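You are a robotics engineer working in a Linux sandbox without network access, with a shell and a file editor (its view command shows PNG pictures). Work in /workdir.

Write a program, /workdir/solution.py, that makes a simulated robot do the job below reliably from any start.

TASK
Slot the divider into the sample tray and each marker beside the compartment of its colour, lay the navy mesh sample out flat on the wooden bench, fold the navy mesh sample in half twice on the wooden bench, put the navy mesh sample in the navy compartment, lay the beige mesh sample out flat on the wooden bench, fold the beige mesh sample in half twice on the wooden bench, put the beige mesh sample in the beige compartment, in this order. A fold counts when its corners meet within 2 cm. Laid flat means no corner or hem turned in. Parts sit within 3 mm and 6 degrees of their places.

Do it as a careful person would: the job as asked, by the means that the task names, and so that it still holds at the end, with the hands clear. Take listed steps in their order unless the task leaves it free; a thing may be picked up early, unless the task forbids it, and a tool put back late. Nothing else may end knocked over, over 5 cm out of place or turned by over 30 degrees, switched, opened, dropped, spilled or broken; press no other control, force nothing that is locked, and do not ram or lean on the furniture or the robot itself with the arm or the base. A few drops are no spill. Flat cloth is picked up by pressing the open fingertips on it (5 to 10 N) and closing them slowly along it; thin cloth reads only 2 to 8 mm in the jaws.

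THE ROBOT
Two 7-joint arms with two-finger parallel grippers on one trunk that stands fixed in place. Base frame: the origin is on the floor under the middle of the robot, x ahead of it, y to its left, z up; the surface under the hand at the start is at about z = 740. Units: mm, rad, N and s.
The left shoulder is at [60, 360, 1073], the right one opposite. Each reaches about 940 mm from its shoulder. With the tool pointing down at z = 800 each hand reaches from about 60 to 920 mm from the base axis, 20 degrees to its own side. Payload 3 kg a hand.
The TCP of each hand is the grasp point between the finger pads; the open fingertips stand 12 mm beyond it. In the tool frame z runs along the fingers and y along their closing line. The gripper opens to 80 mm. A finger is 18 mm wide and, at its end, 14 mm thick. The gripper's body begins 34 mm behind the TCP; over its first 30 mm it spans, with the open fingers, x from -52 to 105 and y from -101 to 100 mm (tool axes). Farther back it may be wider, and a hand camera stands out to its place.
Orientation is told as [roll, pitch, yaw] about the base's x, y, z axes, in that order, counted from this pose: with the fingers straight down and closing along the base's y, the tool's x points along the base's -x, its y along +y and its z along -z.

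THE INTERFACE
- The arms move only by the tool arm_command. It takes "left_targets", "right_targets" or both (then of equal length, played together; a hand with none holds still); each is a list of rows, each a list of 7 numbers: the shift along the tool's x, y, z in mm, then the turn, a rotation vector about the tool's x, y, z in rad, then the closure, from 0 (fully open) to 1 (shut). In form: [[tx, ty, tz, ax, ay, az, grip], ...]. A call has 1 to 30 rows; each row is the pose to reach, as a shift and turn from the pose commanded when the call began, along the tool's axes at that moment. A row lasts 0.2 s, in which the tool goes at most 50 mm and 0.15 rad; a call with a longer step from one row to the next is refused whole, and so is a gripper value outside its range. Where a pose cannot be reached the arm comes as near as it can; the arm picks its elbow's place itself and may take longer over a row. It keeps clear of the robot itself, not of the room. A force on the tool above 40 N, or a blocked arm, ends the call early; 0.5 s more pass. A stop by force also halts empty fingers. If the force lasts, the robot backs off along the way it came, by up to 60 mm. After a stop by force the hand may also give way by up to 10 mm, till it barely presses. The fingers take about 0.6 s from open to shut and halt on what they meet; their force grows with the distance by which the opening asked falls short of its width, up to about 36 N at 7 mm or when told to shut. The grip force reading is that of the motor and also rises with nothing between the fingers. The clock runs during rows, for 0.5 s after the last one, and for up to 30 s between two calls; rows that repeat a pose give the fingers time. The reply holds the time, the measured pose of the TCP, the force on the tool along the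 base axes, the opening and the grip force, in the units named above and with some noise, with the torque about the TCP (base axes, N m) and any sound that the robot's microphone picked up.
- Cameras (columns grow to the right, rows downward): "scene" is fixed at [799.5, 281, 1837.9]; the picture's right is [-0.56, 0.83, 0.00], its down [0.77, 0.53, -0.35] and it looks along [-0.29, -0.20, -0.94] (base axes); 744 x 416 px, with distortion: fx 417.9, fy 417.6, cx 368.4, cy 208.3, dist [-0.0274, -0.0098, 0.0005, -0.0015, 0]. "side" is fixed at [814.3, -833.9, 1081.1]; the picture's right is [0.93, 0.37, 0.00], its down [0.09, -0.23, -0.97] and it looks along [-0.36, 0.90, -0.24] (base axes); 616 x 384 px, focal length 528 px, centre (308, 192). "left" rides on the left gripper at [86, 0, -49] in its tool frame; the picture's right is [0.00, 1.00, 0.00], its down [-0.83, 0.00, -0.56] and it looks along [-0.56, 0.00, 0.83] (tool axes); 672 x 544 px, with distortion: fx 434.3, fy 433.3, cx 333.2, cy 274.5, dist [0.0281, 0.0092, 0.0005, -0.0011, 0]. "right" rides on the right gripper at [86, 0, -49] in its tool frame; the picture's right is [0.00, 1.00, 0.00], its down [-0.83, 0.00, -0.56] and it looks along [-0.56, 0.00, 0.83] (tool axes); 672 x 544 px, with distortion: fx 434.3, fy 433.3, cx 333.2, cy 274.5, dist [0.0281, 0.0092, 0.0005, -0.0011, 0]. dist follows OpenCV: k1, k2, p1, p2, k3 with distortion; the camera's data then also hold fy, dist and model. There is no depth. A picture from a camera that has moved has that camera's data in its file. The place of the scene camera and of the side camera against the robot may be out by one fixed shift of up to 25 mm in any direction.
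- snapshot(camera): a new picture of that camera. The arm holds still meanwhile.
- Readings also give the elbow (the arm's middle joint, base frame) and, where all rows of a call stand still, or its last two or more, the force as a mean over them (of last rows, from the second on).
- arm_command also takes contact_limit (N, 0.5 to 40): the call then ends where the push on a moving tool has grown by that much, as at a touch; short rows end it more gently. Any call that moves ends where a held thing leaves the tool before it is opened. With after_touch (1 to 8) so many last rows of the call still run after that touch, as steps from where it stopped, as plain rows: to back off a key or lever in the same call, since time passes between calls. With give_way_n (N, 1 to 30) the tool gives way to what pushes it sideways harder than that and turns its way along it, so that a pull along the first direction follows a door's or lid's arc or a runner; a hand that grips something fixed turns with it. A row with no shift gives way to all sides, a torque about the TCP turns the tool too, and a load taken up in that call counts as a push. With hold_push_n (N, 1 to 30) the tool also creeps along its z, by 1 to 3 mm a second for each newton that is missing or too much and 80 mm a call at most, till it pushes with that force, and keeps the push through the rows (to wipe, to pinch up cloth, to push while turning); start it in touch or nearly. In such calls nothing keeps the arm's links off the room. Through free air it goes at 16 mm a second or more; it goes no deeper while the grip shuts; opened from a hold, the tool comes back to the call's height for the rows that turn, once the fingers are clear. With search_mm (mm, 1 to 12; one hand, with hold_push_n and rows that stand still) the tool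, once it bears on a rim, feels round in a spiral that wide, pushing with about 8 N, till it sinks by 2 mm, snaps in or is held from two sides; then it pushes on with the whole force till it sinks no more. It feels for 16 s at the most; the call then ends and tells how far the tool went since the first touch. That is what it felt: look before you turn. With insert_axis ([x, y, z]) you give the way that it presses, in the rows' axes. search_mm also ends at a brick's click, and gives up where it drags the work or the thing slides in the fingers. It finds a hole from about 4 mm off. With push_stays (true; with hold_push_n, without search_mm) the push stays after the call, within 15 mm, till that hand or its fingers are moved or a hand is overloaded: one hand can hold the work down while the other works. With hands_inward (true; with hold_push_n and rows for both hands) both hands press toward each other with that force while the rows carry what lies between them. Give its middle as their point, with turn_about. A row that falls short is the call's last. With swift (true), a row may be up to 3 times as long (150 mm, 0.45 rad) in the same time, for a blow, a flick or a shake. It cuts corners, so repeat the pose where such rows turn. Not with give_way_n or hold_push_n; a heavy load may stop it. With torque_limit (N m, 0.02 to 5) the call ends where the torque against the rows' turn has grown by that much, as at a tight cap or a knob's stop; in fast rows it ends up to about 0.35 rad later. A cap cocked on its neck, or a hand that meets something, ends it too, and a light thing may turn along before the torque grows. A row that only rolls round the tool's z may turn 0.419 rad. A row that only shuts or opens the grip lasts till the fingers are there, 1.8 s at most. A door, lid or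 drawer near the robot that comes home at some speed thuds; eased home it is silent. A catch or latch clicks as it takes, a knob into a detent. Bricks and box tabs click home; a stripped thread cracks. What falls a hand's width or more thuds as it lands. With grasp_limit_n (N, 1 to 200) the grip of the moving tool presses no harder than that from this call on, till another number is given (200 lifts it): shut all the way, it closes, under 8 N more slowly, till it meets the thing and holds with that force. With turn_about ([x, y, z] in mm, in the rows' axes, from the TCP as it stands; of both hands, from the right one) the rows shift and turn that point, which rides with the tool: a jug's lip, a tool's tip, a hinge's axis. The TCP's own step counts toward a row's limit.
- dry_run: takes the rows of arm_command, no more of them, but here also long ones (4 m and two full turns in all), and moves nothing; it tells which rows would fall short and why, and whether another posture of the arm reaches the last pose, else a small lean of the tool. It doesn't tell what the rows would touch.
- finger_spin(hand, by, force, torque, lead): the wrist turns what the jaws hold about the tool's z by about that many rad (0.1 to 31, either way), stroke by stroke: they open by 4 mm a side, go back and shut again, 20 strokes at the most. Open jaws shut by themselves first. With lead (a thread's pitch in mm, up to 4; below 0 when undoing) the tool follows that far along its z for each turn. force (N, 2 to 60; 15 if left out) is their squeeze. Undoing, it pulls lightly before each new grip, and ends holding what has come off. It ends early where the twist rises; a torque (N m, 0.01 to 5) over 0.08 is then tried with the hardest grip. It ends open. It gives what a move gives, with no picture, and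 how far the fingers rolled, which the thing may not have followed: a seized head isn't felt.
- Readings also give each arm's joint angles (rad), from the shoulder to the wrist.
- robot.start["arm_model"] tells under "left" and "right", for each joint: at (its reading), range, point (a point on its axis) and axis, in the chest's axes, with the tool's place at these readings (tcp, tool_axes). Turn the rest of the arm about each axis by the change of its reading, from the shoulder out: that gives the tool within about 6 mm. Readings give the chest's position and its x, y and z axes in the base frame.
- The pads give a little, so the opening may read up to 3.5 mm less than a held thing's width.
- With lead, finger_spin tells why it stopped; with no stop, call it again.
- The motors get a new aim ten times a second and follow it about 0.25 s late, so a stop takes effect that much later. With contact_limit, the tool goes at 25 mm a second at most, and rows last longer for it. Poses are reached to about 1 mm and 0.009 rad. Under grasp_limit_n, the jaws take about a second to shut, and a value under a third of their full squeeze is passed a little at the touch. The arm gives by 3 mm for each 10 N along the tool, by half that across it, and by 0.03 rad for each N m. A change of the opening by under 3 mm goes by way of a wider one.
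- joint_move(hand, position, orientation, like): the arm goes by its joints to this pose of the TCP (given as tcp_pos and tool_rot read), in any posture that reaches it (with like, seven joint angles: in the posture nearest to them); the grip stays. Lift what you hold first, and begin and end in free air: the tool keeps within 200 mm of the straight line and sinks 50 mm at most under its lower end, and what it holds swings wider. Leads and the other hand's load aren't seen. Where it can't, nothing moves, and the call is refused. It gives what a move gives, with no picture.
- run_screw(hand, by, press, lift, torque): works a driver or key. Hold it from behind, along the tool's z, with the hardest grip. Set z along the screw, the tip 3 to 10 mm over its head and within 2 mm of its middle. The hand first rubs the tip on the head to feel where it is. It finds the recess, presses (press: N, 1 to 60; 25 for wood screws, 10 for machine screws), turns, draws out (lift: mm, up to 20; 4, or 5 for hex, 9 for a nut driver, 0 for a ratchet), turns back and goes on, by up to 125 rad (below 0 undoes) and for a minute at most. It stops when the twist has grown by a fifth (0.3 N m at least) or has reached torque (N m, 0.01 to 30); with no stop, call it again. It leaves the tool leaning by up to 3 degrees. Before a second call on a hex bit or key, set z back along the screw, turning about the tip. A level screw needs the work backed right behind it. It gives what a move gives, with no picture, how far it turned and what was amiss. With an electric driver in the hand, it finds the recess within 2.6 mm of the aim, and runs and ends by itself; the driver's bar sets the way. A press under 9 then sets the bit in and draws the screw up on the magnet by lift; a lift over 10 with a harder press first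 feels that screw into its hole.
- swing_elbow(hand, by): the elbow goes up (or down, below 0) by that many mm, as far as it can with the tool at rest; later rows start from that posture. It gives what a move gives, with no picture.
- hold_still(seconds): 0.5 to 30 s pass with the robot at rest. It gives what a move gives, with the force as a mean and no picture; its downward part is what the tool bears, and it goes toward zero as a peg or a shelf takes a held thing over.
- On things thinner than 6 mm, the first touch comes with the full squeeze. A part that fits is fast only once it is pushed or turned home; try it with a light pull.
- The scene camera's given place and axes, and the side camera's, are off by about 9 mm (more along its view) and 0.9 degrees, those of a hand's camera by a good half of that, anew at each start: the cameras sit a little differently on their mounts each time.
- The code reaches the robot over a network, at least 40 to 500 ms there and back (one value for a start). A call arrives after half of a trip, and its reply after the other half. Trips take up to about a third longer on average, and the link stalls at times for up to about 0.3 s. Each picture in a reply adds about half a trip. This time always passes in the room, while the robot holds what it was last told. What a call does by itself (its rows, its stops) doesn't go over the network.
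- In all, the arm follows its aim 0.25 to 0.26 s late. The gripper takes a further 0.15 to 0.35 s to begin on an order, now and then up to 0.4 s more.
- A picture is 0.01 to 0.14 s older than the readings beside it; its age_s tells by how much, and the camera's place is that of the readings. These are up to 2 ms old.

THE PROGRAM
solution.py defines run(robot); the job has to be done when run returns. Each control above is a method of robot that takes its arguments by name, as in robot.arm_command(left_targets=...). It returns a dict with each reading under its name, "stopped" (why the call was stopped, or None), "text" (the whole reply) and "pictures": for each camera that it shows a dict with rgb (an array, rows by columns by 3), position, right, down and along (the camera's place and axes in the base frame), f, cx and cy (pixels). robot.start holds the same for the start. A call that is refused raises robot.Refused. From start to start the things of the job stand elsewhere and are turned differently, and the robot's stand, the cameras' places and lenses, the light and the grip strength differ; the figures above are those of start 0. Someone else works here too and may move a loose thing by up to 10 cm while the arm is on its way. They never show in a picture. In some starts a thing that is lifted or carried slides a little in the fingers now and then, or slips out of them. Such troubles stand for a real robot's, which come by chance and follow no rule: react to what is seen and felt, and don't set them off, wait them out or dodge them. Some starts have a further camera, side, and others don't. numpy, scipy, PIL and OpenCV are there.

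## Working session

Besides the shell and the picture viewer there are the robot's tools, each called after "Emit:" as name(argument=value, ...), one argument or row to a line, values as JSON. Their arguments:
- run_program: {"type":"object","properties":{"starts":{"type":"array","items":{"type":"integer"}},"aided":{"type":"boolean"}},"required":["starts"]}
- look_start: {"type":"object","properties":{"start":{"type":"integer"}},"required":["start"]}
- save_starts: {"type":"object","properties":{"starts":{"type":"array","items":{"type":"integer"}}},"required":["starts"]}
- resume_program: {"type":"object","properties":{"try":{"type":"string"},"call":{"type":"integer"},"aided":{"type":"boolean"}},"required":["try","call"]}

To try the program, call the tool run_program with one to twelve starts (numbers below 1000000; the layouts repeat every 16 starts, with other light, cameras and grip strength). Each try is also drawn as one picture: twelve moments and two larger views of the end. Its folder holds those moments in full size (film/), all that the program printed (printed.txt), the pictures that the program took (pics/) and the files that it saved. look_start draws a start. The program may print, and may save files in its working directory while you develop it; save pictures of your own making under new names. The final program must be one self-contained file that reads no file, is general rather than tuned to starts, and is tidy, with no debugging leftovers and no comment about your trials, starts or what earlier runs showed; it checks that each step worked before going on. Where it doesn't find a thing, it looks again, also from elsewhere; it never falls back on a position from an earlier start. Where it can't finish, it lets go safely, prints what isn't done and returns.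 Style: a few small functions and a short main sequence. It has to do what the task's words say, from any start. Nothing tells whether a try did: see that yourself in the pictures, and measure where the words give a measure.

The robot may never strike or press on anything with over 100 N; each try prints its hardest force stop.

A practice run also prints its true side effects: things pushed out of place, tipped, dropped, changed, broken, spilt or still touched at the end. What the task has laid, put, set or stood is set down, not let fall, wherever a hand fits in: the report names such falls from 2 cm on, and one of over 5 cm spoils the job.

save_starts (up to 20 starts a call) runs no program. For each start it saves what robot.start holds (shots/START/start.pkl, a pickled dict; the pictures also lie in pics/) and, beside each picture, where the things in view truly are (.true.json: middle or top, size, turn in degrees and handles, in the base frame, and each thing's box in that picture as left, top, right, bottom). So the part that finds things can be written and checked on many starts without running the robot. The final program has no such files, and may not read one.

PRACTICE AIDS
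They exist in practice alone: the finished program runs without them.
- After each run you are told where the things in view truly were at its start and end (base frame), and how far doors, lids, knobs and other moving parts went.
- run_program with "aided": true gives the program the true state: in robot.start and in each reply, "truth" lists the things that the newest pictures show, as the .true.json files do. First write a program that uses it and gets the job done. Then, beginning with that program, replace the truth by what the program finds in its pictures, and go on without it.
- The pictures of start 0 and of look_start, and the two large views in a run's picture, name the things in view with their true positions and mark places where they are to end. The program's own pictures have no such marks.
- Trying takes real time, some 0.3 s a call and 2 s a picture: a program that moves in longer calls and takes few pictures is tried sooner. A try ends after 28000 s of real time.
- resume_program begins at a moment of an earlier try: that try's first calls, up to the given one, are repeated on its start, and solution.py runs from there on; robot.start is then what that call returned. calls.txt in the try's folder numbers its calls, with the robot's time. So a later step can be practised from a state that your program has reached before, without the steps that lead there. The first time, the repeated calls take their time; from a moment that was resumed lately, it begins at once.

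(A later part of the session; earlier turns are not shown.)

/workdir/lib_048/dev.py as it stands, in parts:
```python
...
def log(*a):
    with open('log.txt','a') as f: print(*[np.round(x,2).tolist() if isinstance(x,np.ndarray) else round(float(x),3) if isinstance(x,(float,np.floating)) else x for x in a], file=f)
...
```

View /workdir/v/a.png

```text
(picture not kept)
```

```bash
cd /workdir; ls -d lib* runs/04[89]* | tr '\n' ' '; diff -rq lib lib_048; grep -n "" lib/70_fold.py | sed -n 1,12p; for s in 334 328; do echo "== $s"; grep -v "^  #" runs/048_start$s/log.txt | sed '/^RIGID/q' | sed 's/\.0\b//g' | cut -c1-140; done
```

```text
lib lib_033 lib_037 lib_045 lib_046 lib_047 lib_048 runs/048_start324 runs/048_start325 runs/048_start326 runs/048_start327 runs/048_start328 runs/048_start329 runs/048_start330 runs/048_start331 runs/048_start332 runs/048_start333 runs/048_start334 runs/048_start335 runs/049_start5 1:# ---------------------------------------------------------------- pinching cloth
2:
3:P = dict(side=32, free=20, aim=-8, try2=[(64, 6, 62, 9), (58, 6, 68, 9), (52, 8, 72, 10)], top=(42, 2.5),
4:         try4=[(66, 7, 76, 14), (62, 9, 78, 16), (58, 8, 78, 18)], short2=11, bias2=0, free4=26, tol1=17, tol2=17, tol3=19)
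5:SHUT = 1.2
6:FOLD_ASIDE = 75      # the folding is done this far to the left of where the sample lies flat
7:PATIENCE = 3000      # after so long, nothing new is begun
8:READING = {0: (2.2, 30), 1: (2.2, 7.7), 2: (7.7, 15), 4: (14, 30)}     # the jaws' opening with so many layers pinched
9:
10:
11:class Pinch(NamedTuple):
12:    point: np.ndarray       # where the open fingers come down
== 334
P 26
tray_in 0.6 0.89
tray [604.34, -398.93, 740] 0.14 [0.89, 0.9, 0.89, 0.88]
left lens [-0.39, 0.13, -0.08, 1.85, 3.98, -7.65] 0.85
divider 5 [0.92, 0.92, 0.83]
navy 5 [0.88, 0.87]
beige 5 [0.89]
found navy [683.76, -183.66, 761.26] [-0, -0, 1]
found beige [675.05, -33.78, 760.39] [0, 0, 1]
found divider [814.71, -49.04, 765.4] [0, 0, 1]
plan divider [45, 0, 9] [-0.19, 0, -0.98] 0
last look 0.676 [-1.28, 0.69, 0.96]
divider 5 [0.86, 0.82, 0.78]
navy 5 [1.03]
beige 5 [0.72, 0.71]
found navy [682.63, -177.01, 760.77] [-0, 0, 1]
found beige [674.51, -33.25, 760.57] [0, -0, 1]
found divider [737.04, -221.02, 742.12] [0, 1, 0]
free [-50, 0, 0] 168
rearrange divider [85, 14, 0] [0, -1, 0] 0 [0, 0.71, -0.71]
last look 0.683 [-3.1, -0.24, -1.37]
divider 5 [1, 0.99, 0.88]
navy 5 [1.09, 1.08]
beige 5 []
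found navy [682.86, -176.64, 761.92] [-0, -0, 1]
found divider [534.12, -3.33, 743.81] [-0, -1, -0]
free [20, -70, 0] 100.02
rearrange divider [65, -10, 0] [0, 1, 0] 0 [-0, -0.71, 0.71]
last look 0.775 [-2.01, -0.6, -1.68]
divider 5 [0.89, 0.86, 0.67]
navy 5 [1.07]
beige 5 [0.88]
found navy [683.12, -176.64, 761.26] [-0, 0, 1]
found beige [675.17, -33.03, 760.52] [-0, 0, 1]
found divider [555.62, -137.04, 756.8] [0, 0, 1]
plan divider [45, 0, 9] [0, 0, -1] 0
last look 0.564 [2, -0.34, -1.48]
tray_near 0.86 [-0.08, -0.31, 0]
felt divider [1, 1] -13.866 [-3.74, 1.21, 7.6] [-1.6, -4, 2.6]
left to go divider {} [-3.24, 1.11, 5]
left to go divider {} [-3.14, 1.11, 4.4]
tray_near 0.86 [-0.09, 3.7, 0]
felt divider [1, -1] -12.366 [4.41, 1.71, 4.4] [1, -5.3, -0.2]
left to go divider {} [4.31, 1.71, 4.3]
left to go divider {} [4.31, 1.81, 4.3]
left to go divider {'search_mm': 3} [7.11, 2.61, 4.3]
tray_near 0.92 [2, 7.1, 0]
felt divider [1, 1] -13.766 [-3.19, 1.85, 4.3] [-1.5, -5.2, 2.8]
left to go divider {} [-3.09, 1.85, 4.2]
left to go divider {} [-2.99, 1.85, 4.1]
left to go divider {'search_mm': 3} [-0.69, 0.55, 4.3]
left to go divider {'search_mm': 3} [-0.49, -2.55, 4]
free [30, 120, 0] 80.1
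divider 5 [0.94, 0.87, 0.66]
navy 5 [0.86, 0.86, 0.83]
beige 5 [0.88]
found navy [682.57, -176.54, 762.67] [-0, -0, 1]
found beige [675.5, -33.35, 760.78] [0, -0, 1]
found divider [567.5, 54.76, 759.2] [0, -0, 1]
plan divider [45, 0, 9] [0, 0, -1] 0
last look 0.573 [-0.13, 0.03, -1.63]
tray_near 0.89 [1.61, 7.2, 0]
felt divider [1, 1] -1.866 [-2.16, 2.17, 18.2] [1.8, -2.9, 1.6]
left to go divider {} [-2.16, 2.47, 7.1]
left to go divider {} [-2.26, 1.97, 1.7]
pressed divider 0.3
pressed divider 0.3
tray_near 0.91 [-0.14, 3.11, 0]
seated divider 0.821 [[0.99, 0.89], [0.99, -0.13]]
navy 5 [1.01]
beige 5 [0.83]
found beige [675.18, -33.16, 759.98] [-0, 0, 1]
found navy [682.84, -177.05, 761.61] [-0, 0, 1]
plan navy [0, 0, 12] [0, 0, -1] 0
last look 0.793 [-0.43, -0.59, 0.42]
navy 5 [1.03]
beige 5 [0.79]
found beige [674.93, -33.18, 760.15] [0, 0, 1]
found navy [691.94, -193.95, 746.65] [-0, 1, 0]
free [0, 0, 0] 162.308
rearrange navy [13, 7, 0] [0, -1, 0] 0 [-0, 1, 0]
last look 0.715 [-1.11, 1.32, -0.48]
navy 5 [1.1]
beige 5 [0.89]
found beige [675.14, -33.26, 760.89] [-0, -0, 1]
found navy [542.04, -47.54, 746.65] [0, -1, -0]
free [-20, 110, 0] 100.18
rearrange navy [0, -11, 13] [0, 0.93, -0.37] 0 [0, -0.16, 0.99]
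last look 0.951 [-1.43, 1.52, 0.76]
navy 5 [1]
beige 5 [0.92]
found beige [675.59, -33.2, 760.63] [-0, -0, 1]
found navy [518.92, 59.45, 760.84] [-0, 0, 1]
plan navy [0, 0, 12] [0, 0, -1] 0
last look 0.768 [-1.09, -0.09, 0.1]
tray_near 0.78 [-0.94, -0.4, 0]
felt navy [1, 1] -2.082 [-2.52, 3.07, 5.9] [0.7, -3.4, 1.9]
left to go navy {} [-2.62, 2.97, 0.7]
pressed navy 0.3
beige 5 [0.86]
found beige [675.04, -33.79, 760.97] [0, -0, 1]
plan beige [0, 0, 12] [0, 0, -1] 0
last look 0.782 [-0.4, 0.78, 0.61]
tray_near 0.81 [-0.82, 1.77, 0]
felt beige [1, 1] -3.482 [-2.25, 1.95, 5.2] [1.6, -4.3, 1.9]
left to go beige {} [-1.85, 2.25, -0.5]
pressed beige 0.5
RIGID 1427.482
== 328
P 26
tray_in 0.6 0.87
tray [604.75, -399.74, 740] 0.296 [0.87, 0.88, 0.88, 0.87]
left lens [0.12, 0.31, -0.44, -3.08, -2.57, 2.71] 0.83
divider 5 [0.94, 0.93, 0.87]
navy 5 [1.04]
beige 5 [0.78]
found navy [699.98, -178.17, 762.05] [-0.01, -0.01, 1]
found beige [641.39, -13.35, 760.45] [-0, 0, 1]
found divider [814.3, -65.83, 767.54] [-0, -0, 1]
plan divider [45, 0, 9] [0, 0, -1] 0
last look 0.684 [-0.69, 0.47, 0.67]
tray_near 0.84 [-0.06, -0.92, 0]
felt divider [1, 1] -4.766 [-1.18, 2, 19.1] [3, -0.9, 2.1]
left to go divider {} [-1.48, 2, 12.5]
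left to go divider {} [-1.38, 1.9, 9.4]
tray_near 0.83 [-0.01, 1.2, 0]
felt divider [1, -1] -6.466 [2.65, 3.77, 12.3] [-0.6, 0.4, -0.2]
left to go divider {} [2.85, 4.07, 9.4]
left to go divider {} [2.95, 4.07, 9.4]
left to go divider {'search_mm': 3} [5.85, 4.57, 9.3]
tray_near 0.86 [4.75, 12.19, 0]
felt divider [1, 1] -3.266 [-1.79, 3.9, 10.6] [3, -0.6, 0.5]
left to go divider {} [-1.99, 3.7, 9]
left to go divider {} [-1.89, 3.7, 9]
left to go divider {'search_mm': 3} [-1.69, 0.6, 9.3]
left to go divider {'search_mm': 3} [-1.39, -2.6, 9.3]
free [0, 120, 0] 90
divider 5 []
divider 5 []
divider 5 []
divider 5 [0.96, 0.92]
navy 5 [1.02]
beige 5 [0.73]
found navy [700.05, -178.83, 761.39] [-0, -0, 1]
found beige [641.31, -13.64, 760.85] [0, 0, 1]
found divider [589.8, -58.31, 756.83] [0, 0, 1]
plan divider [-45, 0, 9] [0, 0, -1] 0
last look 0.631 [1.17, 0.25, -0.78]
tray_near 0.87 [1.71, 11.97, 0]
felt divider [-1, 1] -6.266 [-2.56, -2.46, 12.7] [2.3, 3.2, 0.5]
left to go divider {} [-2.66, -2.46, -0.5]
pressed divider 0.3
pressed divider 0.2
tray_near 0.89 [-0.13, -1.97, 0]
seated divider 0.831 [[0.51, 0.71], [0.51, -0.08]]
navy 5 [0.96]
beige 5 [0.7]
found beige [640.69, -13.09, 760.49] [0, -0, 1]
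found navy [699.45, -178.22, 761.53] [-0, 0, 1]
plan navy [0, 0, 12] [0, 0, -1] 0
last look 0.871 [-0.93, -0.22, -0.4]
tray_near 0.81 [-1.49, 0.12, 0]
felt navy [1, 1] -0.282 [-3.42, 3.5, 6.1] [0.7, -2.2, 0.3]
left to go navy {} [-3.42, 3.3, 1.8]
pressed navy 0.2
beige 5 [0.82]
found beige [641.81, -12.95, 760] [-0, -0, 1]
plan beige [0, 0, 12] [0, 0, -1] 0
last look 0.737 [-1.69, -0.84, 0.4]
tray_near 0.83 [-0.83, 2.43, 0]
felt beige [1, 1] -2.582 [-2.27, 2.36, 6.1] [2.4, -2.4, 0.1]
left to go beige {} [-2.07, 2.56, 0]
pressed beige 0.2
RIGID 845.76
```

```bash
cd /workdir; sed -n 110,313p lib/50_cell.py
```

```text
    def pick(self, name, grasp, views):
        """Takes a part up with the right hand, if a last look shows it still in its place."""
        arms, pose = self.arms, self.parts.pop(name)
        pos, axes = grasp.hand(pose, closed=False)
        arms.move("right", gap=80)
        if not arms.travel("right", pos - axes[:, 2] * 65, axes) and not arms.travel("right", pos + UP * 60, axes):
            return False
        view = arms.photo("right")
        self.misses.append(pose[0])
        nearby = BOX[name].hunt([view], pose[0][None], pose[1][None], [1, 1, 1, .01, .01, .01], 5)
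        log('last look', BOX[name].score([view], *nearby), nearby[0] - pose[0])
        if BOX[name].score([view], *nearby) < 0.35 or np.linalg.norm(nearby[0] - pose[0]) > 7:
            return False
        pos, axes = grasp.hand(refine(views + [view], name, *pose), closed=False)
        arms.move("right", pos - axes[:, 2] * 32, axes, grasp.gap(), rows=4, step=12)
        arms.touch("right", pos, axes)
        if np.linalg.norm(pos - arms.pos("right")) < 8:
            arms.move("right", gap=0)
        if not self.holds("right", grasp):
            self.let_go("right", grasp.gap())
            return False
        pos = arms.pos("right")
        # More than a newton hanging from the hand means that the part has caught on something.
        if arms.move("right", pos + UP * 16, step=4, contact_limit=6) and arms.weight("right") < 1.2:
            self.misses = []
            arms.move("right", pos + UP * 60, step=15)
            return self.holds("right", grasp)
        log('CAUGHT', arms.now['right_contact_force'])
        arms.touch("right", pos)
        self.let_go("right", grasp.gap())
        return False

    def bring(self, hand, name, grasp, goal, height):
        """Carries the held part to that height over a goal; tells whether it is there and still held."""
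        arms = self.arms
        pos, axes = grasp.hand(goal)
        above = at(pos, max(pos[2] + 60, arms.pos(hand)[2]))
        done = arms.carry(hand, above, axes) and arms.move(hand, pos + UP * height, axes, step=15)
        self.last_seen[name] = arms.pos(hand) - arms.axes(hand) @ grasp.frame.T @ grasp.point
        return done and self.holds(hand, grasp)

    def put_down(self, hand, name, grasp, goal):
        if self.bring(hand, name, grasp, goal, 20):
            self.arms.touch(hand, grasp.hand(goal)[0] - UP * 12, limit=2.5)
        self.let_go(hand, grasp.gap() + 8)

    def feel_in(self, name, grasp, goal, way):
        """Dips one corner of the held part into its slot, slides it up to the slot's walls and sets it straight."""
        arms, rim = self.arms, TRAY_HEIGHT - SLOT[name][2]

        def hand(signs, step, height):
            along, across, pitch, roll = step * np.tile(signs, 2)
            corner, axes = SIZE[name] * [*signs, -1] / 2, goal[1] @ spin([0, pitch, 0]) @ spin([-roll, 0, 0])
            return grasp.hand((goal[0] + goal[1] @ (corner + [along, across, height]) - axes @ corner, axes))

        def free(pos, axes):
            return clearance(pos + hand_points(grasp.width) @ axes.T, fixed_boxes(self.tray)).min() > 3 and arms.reaches("right", pos, axes)

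        first, *steps = ENTRY[int(name == "divider")]
        near_end = np.sign(grasp.point[0]) or way
        signs = next((signs for signs in lattice([near_end, -near_end], [way, -way]) if free(*hand(signs, first, rim))), None)
        if signs is not None:
            arms.move("right", *hand(signs, first, rim + 14), step=15)
            arms.settle("right", *hand(signs, first, rim + 5))
            arms.move("right", *hand(signs, first, rim - 14), step=1.2, contact_limit=1.5)
            height = (arms.pos("right") - hand(signs, first, 0)[0])[2]
            down = (-arms.axes("right")[2]).tolist()
            arms.glide({"right": [hand(signs, step, height) for step in steps]}, rows=6, hold_push_n=3.5, insert_axis=down)
            log('felt', name, signs, height - rim, arms.pos('right') - grasp.hand(goal)[0], arms.now['right_contact_force'])

    def insert(self, name, grasp, goal):
        """Feels the held part into its slot; if it will not go, the part is stood on the bench."""
        arms = self.arms
        for attempt, way in enumerate((1, -1, 1)):
            if not self.bring("right", name, grasp, goal, 75):
                return False
            pose = tray_near(arms.photo("right"), *self.tray, 8)
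            self.tray = pose or self.tray
            if not pose:
                self.check_tray()
            centre, axes = seat(self.tray, name)
            goal = centre, axes @ yawed(np.pi * (axes[:, 0] @ goal[1][:, 0] < 0))
            if not self.bring("right", name, grasp, goal, 45):
                return False
            self.feel_in(name, grasp, goal, way)
            pos, axes = grasp.hand(goal)
            for search in ({}, {}, {"search_mm": 3}, {"search_mm": 3})[:2 + attempt]:
                if arms.pos("right")[2] > pos[2] + 2 and self.holds("right", grasp):
                    arms.move("right", rows=10, hold_push_n=7, insert_axis=(-axes[2]).tolist(), **search)
                    log('left to go', name, search, arms.pos('right') - pos)
            if arms.pos("right")[2] < pos[2] + 4 or arms.touch("right", at(arms.pos("right"), pos[2] + 40), limit=12):
                self.let_go("right", grasp.width + 12)
                return True
        spot = self.free_spot(130)
        self.put_down("right", name, grasp, (spot + UP * SIZE[name][2] / 2, goal[1]))
        return False

    def press_home(self, name):
        """Presses on top of the slotted part with shut fingers; tells whether it is down on the tray's floor."""
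        arms, (centre, axes) = self.arms, seat(self.tray, name)
        heights = []
        for shift in (85, -85) if name == "divider" else (0,):
            pos = centre + axes[:, 0] * shift + UP * (SIZE[name][2] / 2 + TIP)
            turn = tool(wrap(bearing(axes[:, 1]), np.pi))
            arms.move("right", gap=2)
            if not arms.carry("right", pos + UP * 45, turn):
                return False
            arms.move("right", pos + UP * 26, step=10)
            arms.touch("right", pos - UP * 5, limit=10)
            heights.append(arms.pos("right")[2] - pos[2])
            log('pressed', name, heights[-1])
            arms.move("right", pos + UP * 45, step=15)
        return max(np.abs(heights)) < 2

    def looks_seated(self, name, view):
        """Whether a picture shows both ends of a part in their places."""
        centre, axes = seat(self.tray, name)
        box, guesses = Box(SIZE[name], SIZE[name][0] / 12), combine(grid(centre, 12, 3), yawed(np.arange(-8, 9) * 4 / SIZE[name][0]) @ axes)
        pose = box.hunt([view], *guesses, [1.5, 1.5, 0, 0, 0, 2 / SIZE[name][0]])
        ends = pose[0] - centre + np.outer([-1, 1], pose[1][:, 0] - axes[:, 0]) * SIZE[name][0] / 2
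        log('seated', name, box.score([view], *pose), ends @ axes[:, :2])
        return box.score([view], *pose) > 0.3 and abs(ends @ axes[:, 1]).max() < 6

    def is_home(self, name):
        return self.press_home(name) and (name != "divider" or self.looks_seated(name, self.check_tray()))

    def hand_over(self, grasp, goal, spot):
        """The left hand takes the divider, which the right holds by its edges, and stands it on the bench."""
        arms = self.arms
        if not self.bring("right", "divider", grasp, goal, 0):
            return
        approach, outward = vec(0, -1, -1) / np.sqrt(2) @ goal[1], -np.sign(grasp.point[0]) * np.eye(3)[0]
        second = Grasp(outward * 70 - approach * 9, np.c_[outward, np.cross(approach, outward), approach], 0, SIZE["divider"][1])
        pos, axes = second.hand(goal)
        arms.move("left", gap=45)
        if arms.travel("left", pos - axes[:, 2] * 90, axes):
            arms.move("left", pos - axes[:, 2] * 35, axes, step=15)
            arms.touch("left", pos, axes)
            arms.move("left", gap=0, rows=8)
        if self.holds("left", second):
            self.let_go("right", 60)
            arms.park("right")
            turn = spin([np.pi / 4, 0, 0]) @ goal[1]
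            self.put_down("left", "divider", second, (spot + UP * SIZE["divider"][2] / 2, turn))
        else:
            self.let_go("left", 45)
            arms.park("left")
            self.put_down("right", "divider", grasp, (spot + UP * SIZE["divider"][1] / 2, spin([-np.pi / 4, 0, 0]) @ goal[1]))
        arms.park("left")

    def rearrange(self, name, views):
        """Moves a part to a bare place, and stands it up if that can be done."""
        pose, size = self.parts[name], SIZE[name]
        spot, flat = self.free_spot(size[0] / 2 + 60), levelled(pose[1])
        turns = yawed(np.radians([0, 45, -45, 90, -90, 135, -135, 180]))
        choices = [[(spot + UP * (abs(turn[2]) @ size / 2), turn) for turn in turns @ spin([tilt, 0, 0])] for tilt in (0, 0.16, -0.16)]
        choices.append([(spot + UP * (abs(flat[2]) @ size / 2), turn) for turn in sorted(turns @ flat, key=lambda turn: -turn[1, 2])])
        passing = name == "divider" and abs(flat[2, 1]) > 0.5
        if passing:
            lying = yawed(-bearing(flat[:, 0])) @ flat
            choices = [[(vec(520, 0, BENCH + 150), spin([np.pi / 4, 0, 0]) @ turn @ lying) for turn in yawed(vec(0, np.pi))]]
        for goals in choices:
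            plan = plan_transfer(self.arms, grasps(name, pose[1]), pose, goals, self.obstacles(name))
            if plan:
                log('rearrange', name, plan[0].point, plan[0].frame[:, 2], plan[0].skew, plan[1][1][2])
                if self.pick(name, plan[0], views):
                    self.hand_over(*plan, spot) if passing else self.put_down("right", name, *plan)
                return
        self.misses.append(pose[0])

    def slot(self, name, waiting):
        """Puts a part into its slot; waiting names the parts that still stand about."""
        for _ in range(14):
            self.parts.pop(name, None)
            views = self.find_parts(name, waiting)
            pose, (centre, axes) = self.parts[name], seat(self.tray, name)
            plan, upright = None, abs(pose[1][2, 2]) > 0.8
            if upright and span(pose[0], centre) < 6 and pose[0][2] < centre[2] + 10 and self.is_home(name):
                break
            if upright:
                pose = self.parts[name] = pose[0], pose[1] * [1, np.sign(pose[1][2, 2]), np.sign(pose[1][2, 2])]
                thin = [grasp for grasp in grasps(name, pose[1]) if grasp.width == SIZE[name][1]]
                plan = plan_transfer(self.arms, thin, pose, [(centre, axes), (centre, axes @ yawed(np.pi))], self.obstacles(name))
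            in_the_way = [other for other in waiting if other in self.parts and upright
                          and clearance(self.parts[other][0], [(*pose, SIZE[name])]) < 90]
            if plan:
                log('plan', name, plan[0].point, plan[0].frame[:, 2], plan[0].skew)
                if self.pick(name, plan[0], views) and self.insert(name, *plan) and self.is_home(name):
                    break
            else:
                self.rearrange(min(in_the_way, key=lambda other: self.parts[other][0][1], default=name), views)
        else:
            raise Trouble(f"the {NAME[name]} would not go into its slot")
        self.parts[name] = seat(self.tray, name)

    def check_parts(self):
        """Makes sure that the parts still sit in their slots: by a look, and where that leaves a doubt by a touch."""
        view = self.check_tray()
        for name in NAME:
            if not self.looks_seated(name, view) and not self.press_home(name):
                self.slot(name, [])
```

```bash
cd /workdir; python3 - <<'E'
import re,glob
for d in sorted(glob.glob('runs/048_*')):
    L=open(d+'/log.txt').read().split('\n'); kind=''; s=''
    for i,l in enumerate(L):
        if l.startswith('see s'): s=l.split()[1]
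        if l.startswith('lay '): kind=l.split()[1]
        if l.startswith('FLAT'): kind='fold'
        if l.startswith('pinched'):
            w=eval(re.search(r'\[.*?\]',l).group())
            if min(w)<2.2:
                k=w.index(min(w)); o=[]
                for m in (L[i-2],L[i-1]):
                    g=re.findall(r'[lr] \[(.*?)\] f\[(.*?)\]',m); o.append('z%s f%s'%(g[k][0].split(', ')[2],g[k][1].split(', ')[2]))
                print(d[-3:],s,kind,w,o,l.split()[-2])
E
cat pp.py
```

```text
324 s17 thread [0.0, 4.1] ['z759.7 f1.8', 'z759.8 f3.0'] 2.5
324 s26 hem [0.3, 0.0] ['z782.3 f6.9', 'z759.8 f-0.1'] 6
325 s02 thread [0.0, 8.4] ['z758.3 f2.6', 'z758.6 f3.8'] 4
325 s17 drag [0.0] ['z756.0 f5.0', 'z756.1 f4.3'] 5
325 s21 thread [0.1, 12.5] ['z757.7 f3.8', 'z755.9 f3.4'] 4
325 s23 wide [0.1, 7.5] ['z763.3 f4.4', 'z763.7 f5.9'] 6
325 s26 drag [0.0] ['z762.3 f3.7', 'z762.2 f5.2'] 5
326 s02 thread [0.1, 8.0] ['z759.4 f4.3', 'z759.6 f4.5'] 4
326 s04 drag [0.0] ['z758.5 f5.0', 'z759.1 f3.2'] 5
326 s13 wide [0.0, 4.6] ['z760.0 f4.7', 'z759.6 f5.9'] 6
326 s28 wide [4.5, 0.0] ['z757.7 f4.7', 'z757.5 f7.2'] 6
326 s31 thread [0.1, 7.2] ['z759.8 f4.2', 'z759.9 f3.6'] 4
326 s32 thread [0.2, 6.6] ['z759.7 f4.0', 'z759.4 f3.8'] 4
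327 s17 hem [4.4, 0.0] ['z757.2 f6.9', 'z757.2 f6.8'] 6
327 s29 thread [5.0, 0.0] ['z758.8 f2.4', 'z758.6 f1.6'] 2.5
329 s31 wide [4.4, 2.0] ['z760.8 f5.2', 'z760.8 f5.7'] 6
329 s32 wide [0.0, 0.0] ['z771.1 f0.2', 'z755.4 f5.4'] 6
330 s27 thread [0.0, 7.5] ['z757.1 f2.4', 'z756.6 f3.4'] 4
330 s28 thread [0.0, 8.6] ['z757.6 f3.6', 'z757.6 f4.3'] 4
330 s29 thread [0.1, 3.7] ['z758.4 f3.7', 'z758.4 f3.7'] 4
330 s35 thread [0.0, 5.4] ['z758.8 f2.9', 'z759.0 f1.9'] 2.5
331 s02 thread [0.0, 6.7] ['z757.8 f4.3', 'z758.2 f4.2'] 4
331 s03 thread [0.0, 10.1] ['z758.1 f2.4', 'z757.9 f4.7'] 4
331 s27 hem [4.5, 0.1] ['z755.3 f7.6', 'z755.4 f6.4'] 6
332 s16 wide [4.4, 0.1] ['z757.6 f6.2', 'z758.0 f5.7'] 6
332 s32 thread [7.8, 0.0] ['z756.3 f3.6', 'z755.8 f5.4'] 4
332 s35 drag [0.2] ['z759.8 f5.3', 'z760.1 f4.8'] 5
333 s06 thread [4.5, 0.0] ['z758.6 f2.5', 'z758.5 f2.3'] 2.5
333 s12 thread [4.0, 0.0] ['z758.7 f1.5', 'z758.8 f1.9'] 2.5
334 s02 thread [0.1, 4.2] ['z757.8 f5.0', 'z757.9 f3.7'] 4
334 s03 thread [0.1, 4.4] ['z757.8 f3.7', 'z758.3 f5.6'] 4
334 s04 thread [0.0, 4.4] ['z758.1 f2.3', 'z758.0 f4.3'] 4
335 s12 wide [0.0, 9.2] ['z756.6 f4.7', 'z756.5 f5.4'] 6
335 s13 wide [0.0, 9.1] ['z761.9 f4.4', 'z761.2 f5.9'] 6
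335 s15 thread [0.1, 4.6] ['z758.4 f0.8', 'z758.5 f3.1'] 2.5
335 s30 wide [0.0, 4.4] ['z761.6 f4.1', 'z761.4 f7.2'] 6
335 s33 wide [0.0, 4.9] ['z757.3 f6.3', 'z757.3 f5.8'] 6
exec(open('kv.py').read()); import sys
r=glob.glob('runs/'+sys.argv[1]+'*')[0]; a=int(sys.argv[2]); cols=int(sys.argv[3]); w=int(sys.argv[4]); b=int(sys.argv[5]) if len(sys.argv)>5 else 9999
n=lambda f:int(os.path.basename(f).split('_')[0])
fs=sorted((f for f in glob.glob(r+'/pics/*.png') if a<=n(f)<=b),key=n)
fs=[f for k,f in enumerate(fs) if not (k and n(f)-n(fs[k-1])<=3 and f.split('_')[-1]==fs[k-1].split('_')[-1] and 'side' not in f and os.environ.get('ALL') is None)]
ims=[tag(cv2.resize(255*(cv2.imread(f)[...,::-1]/255.)**0.7,(500,400)),os.path.basename(f)[:-4]) for f in fs]
sheet(ims,cols,w=w)
```

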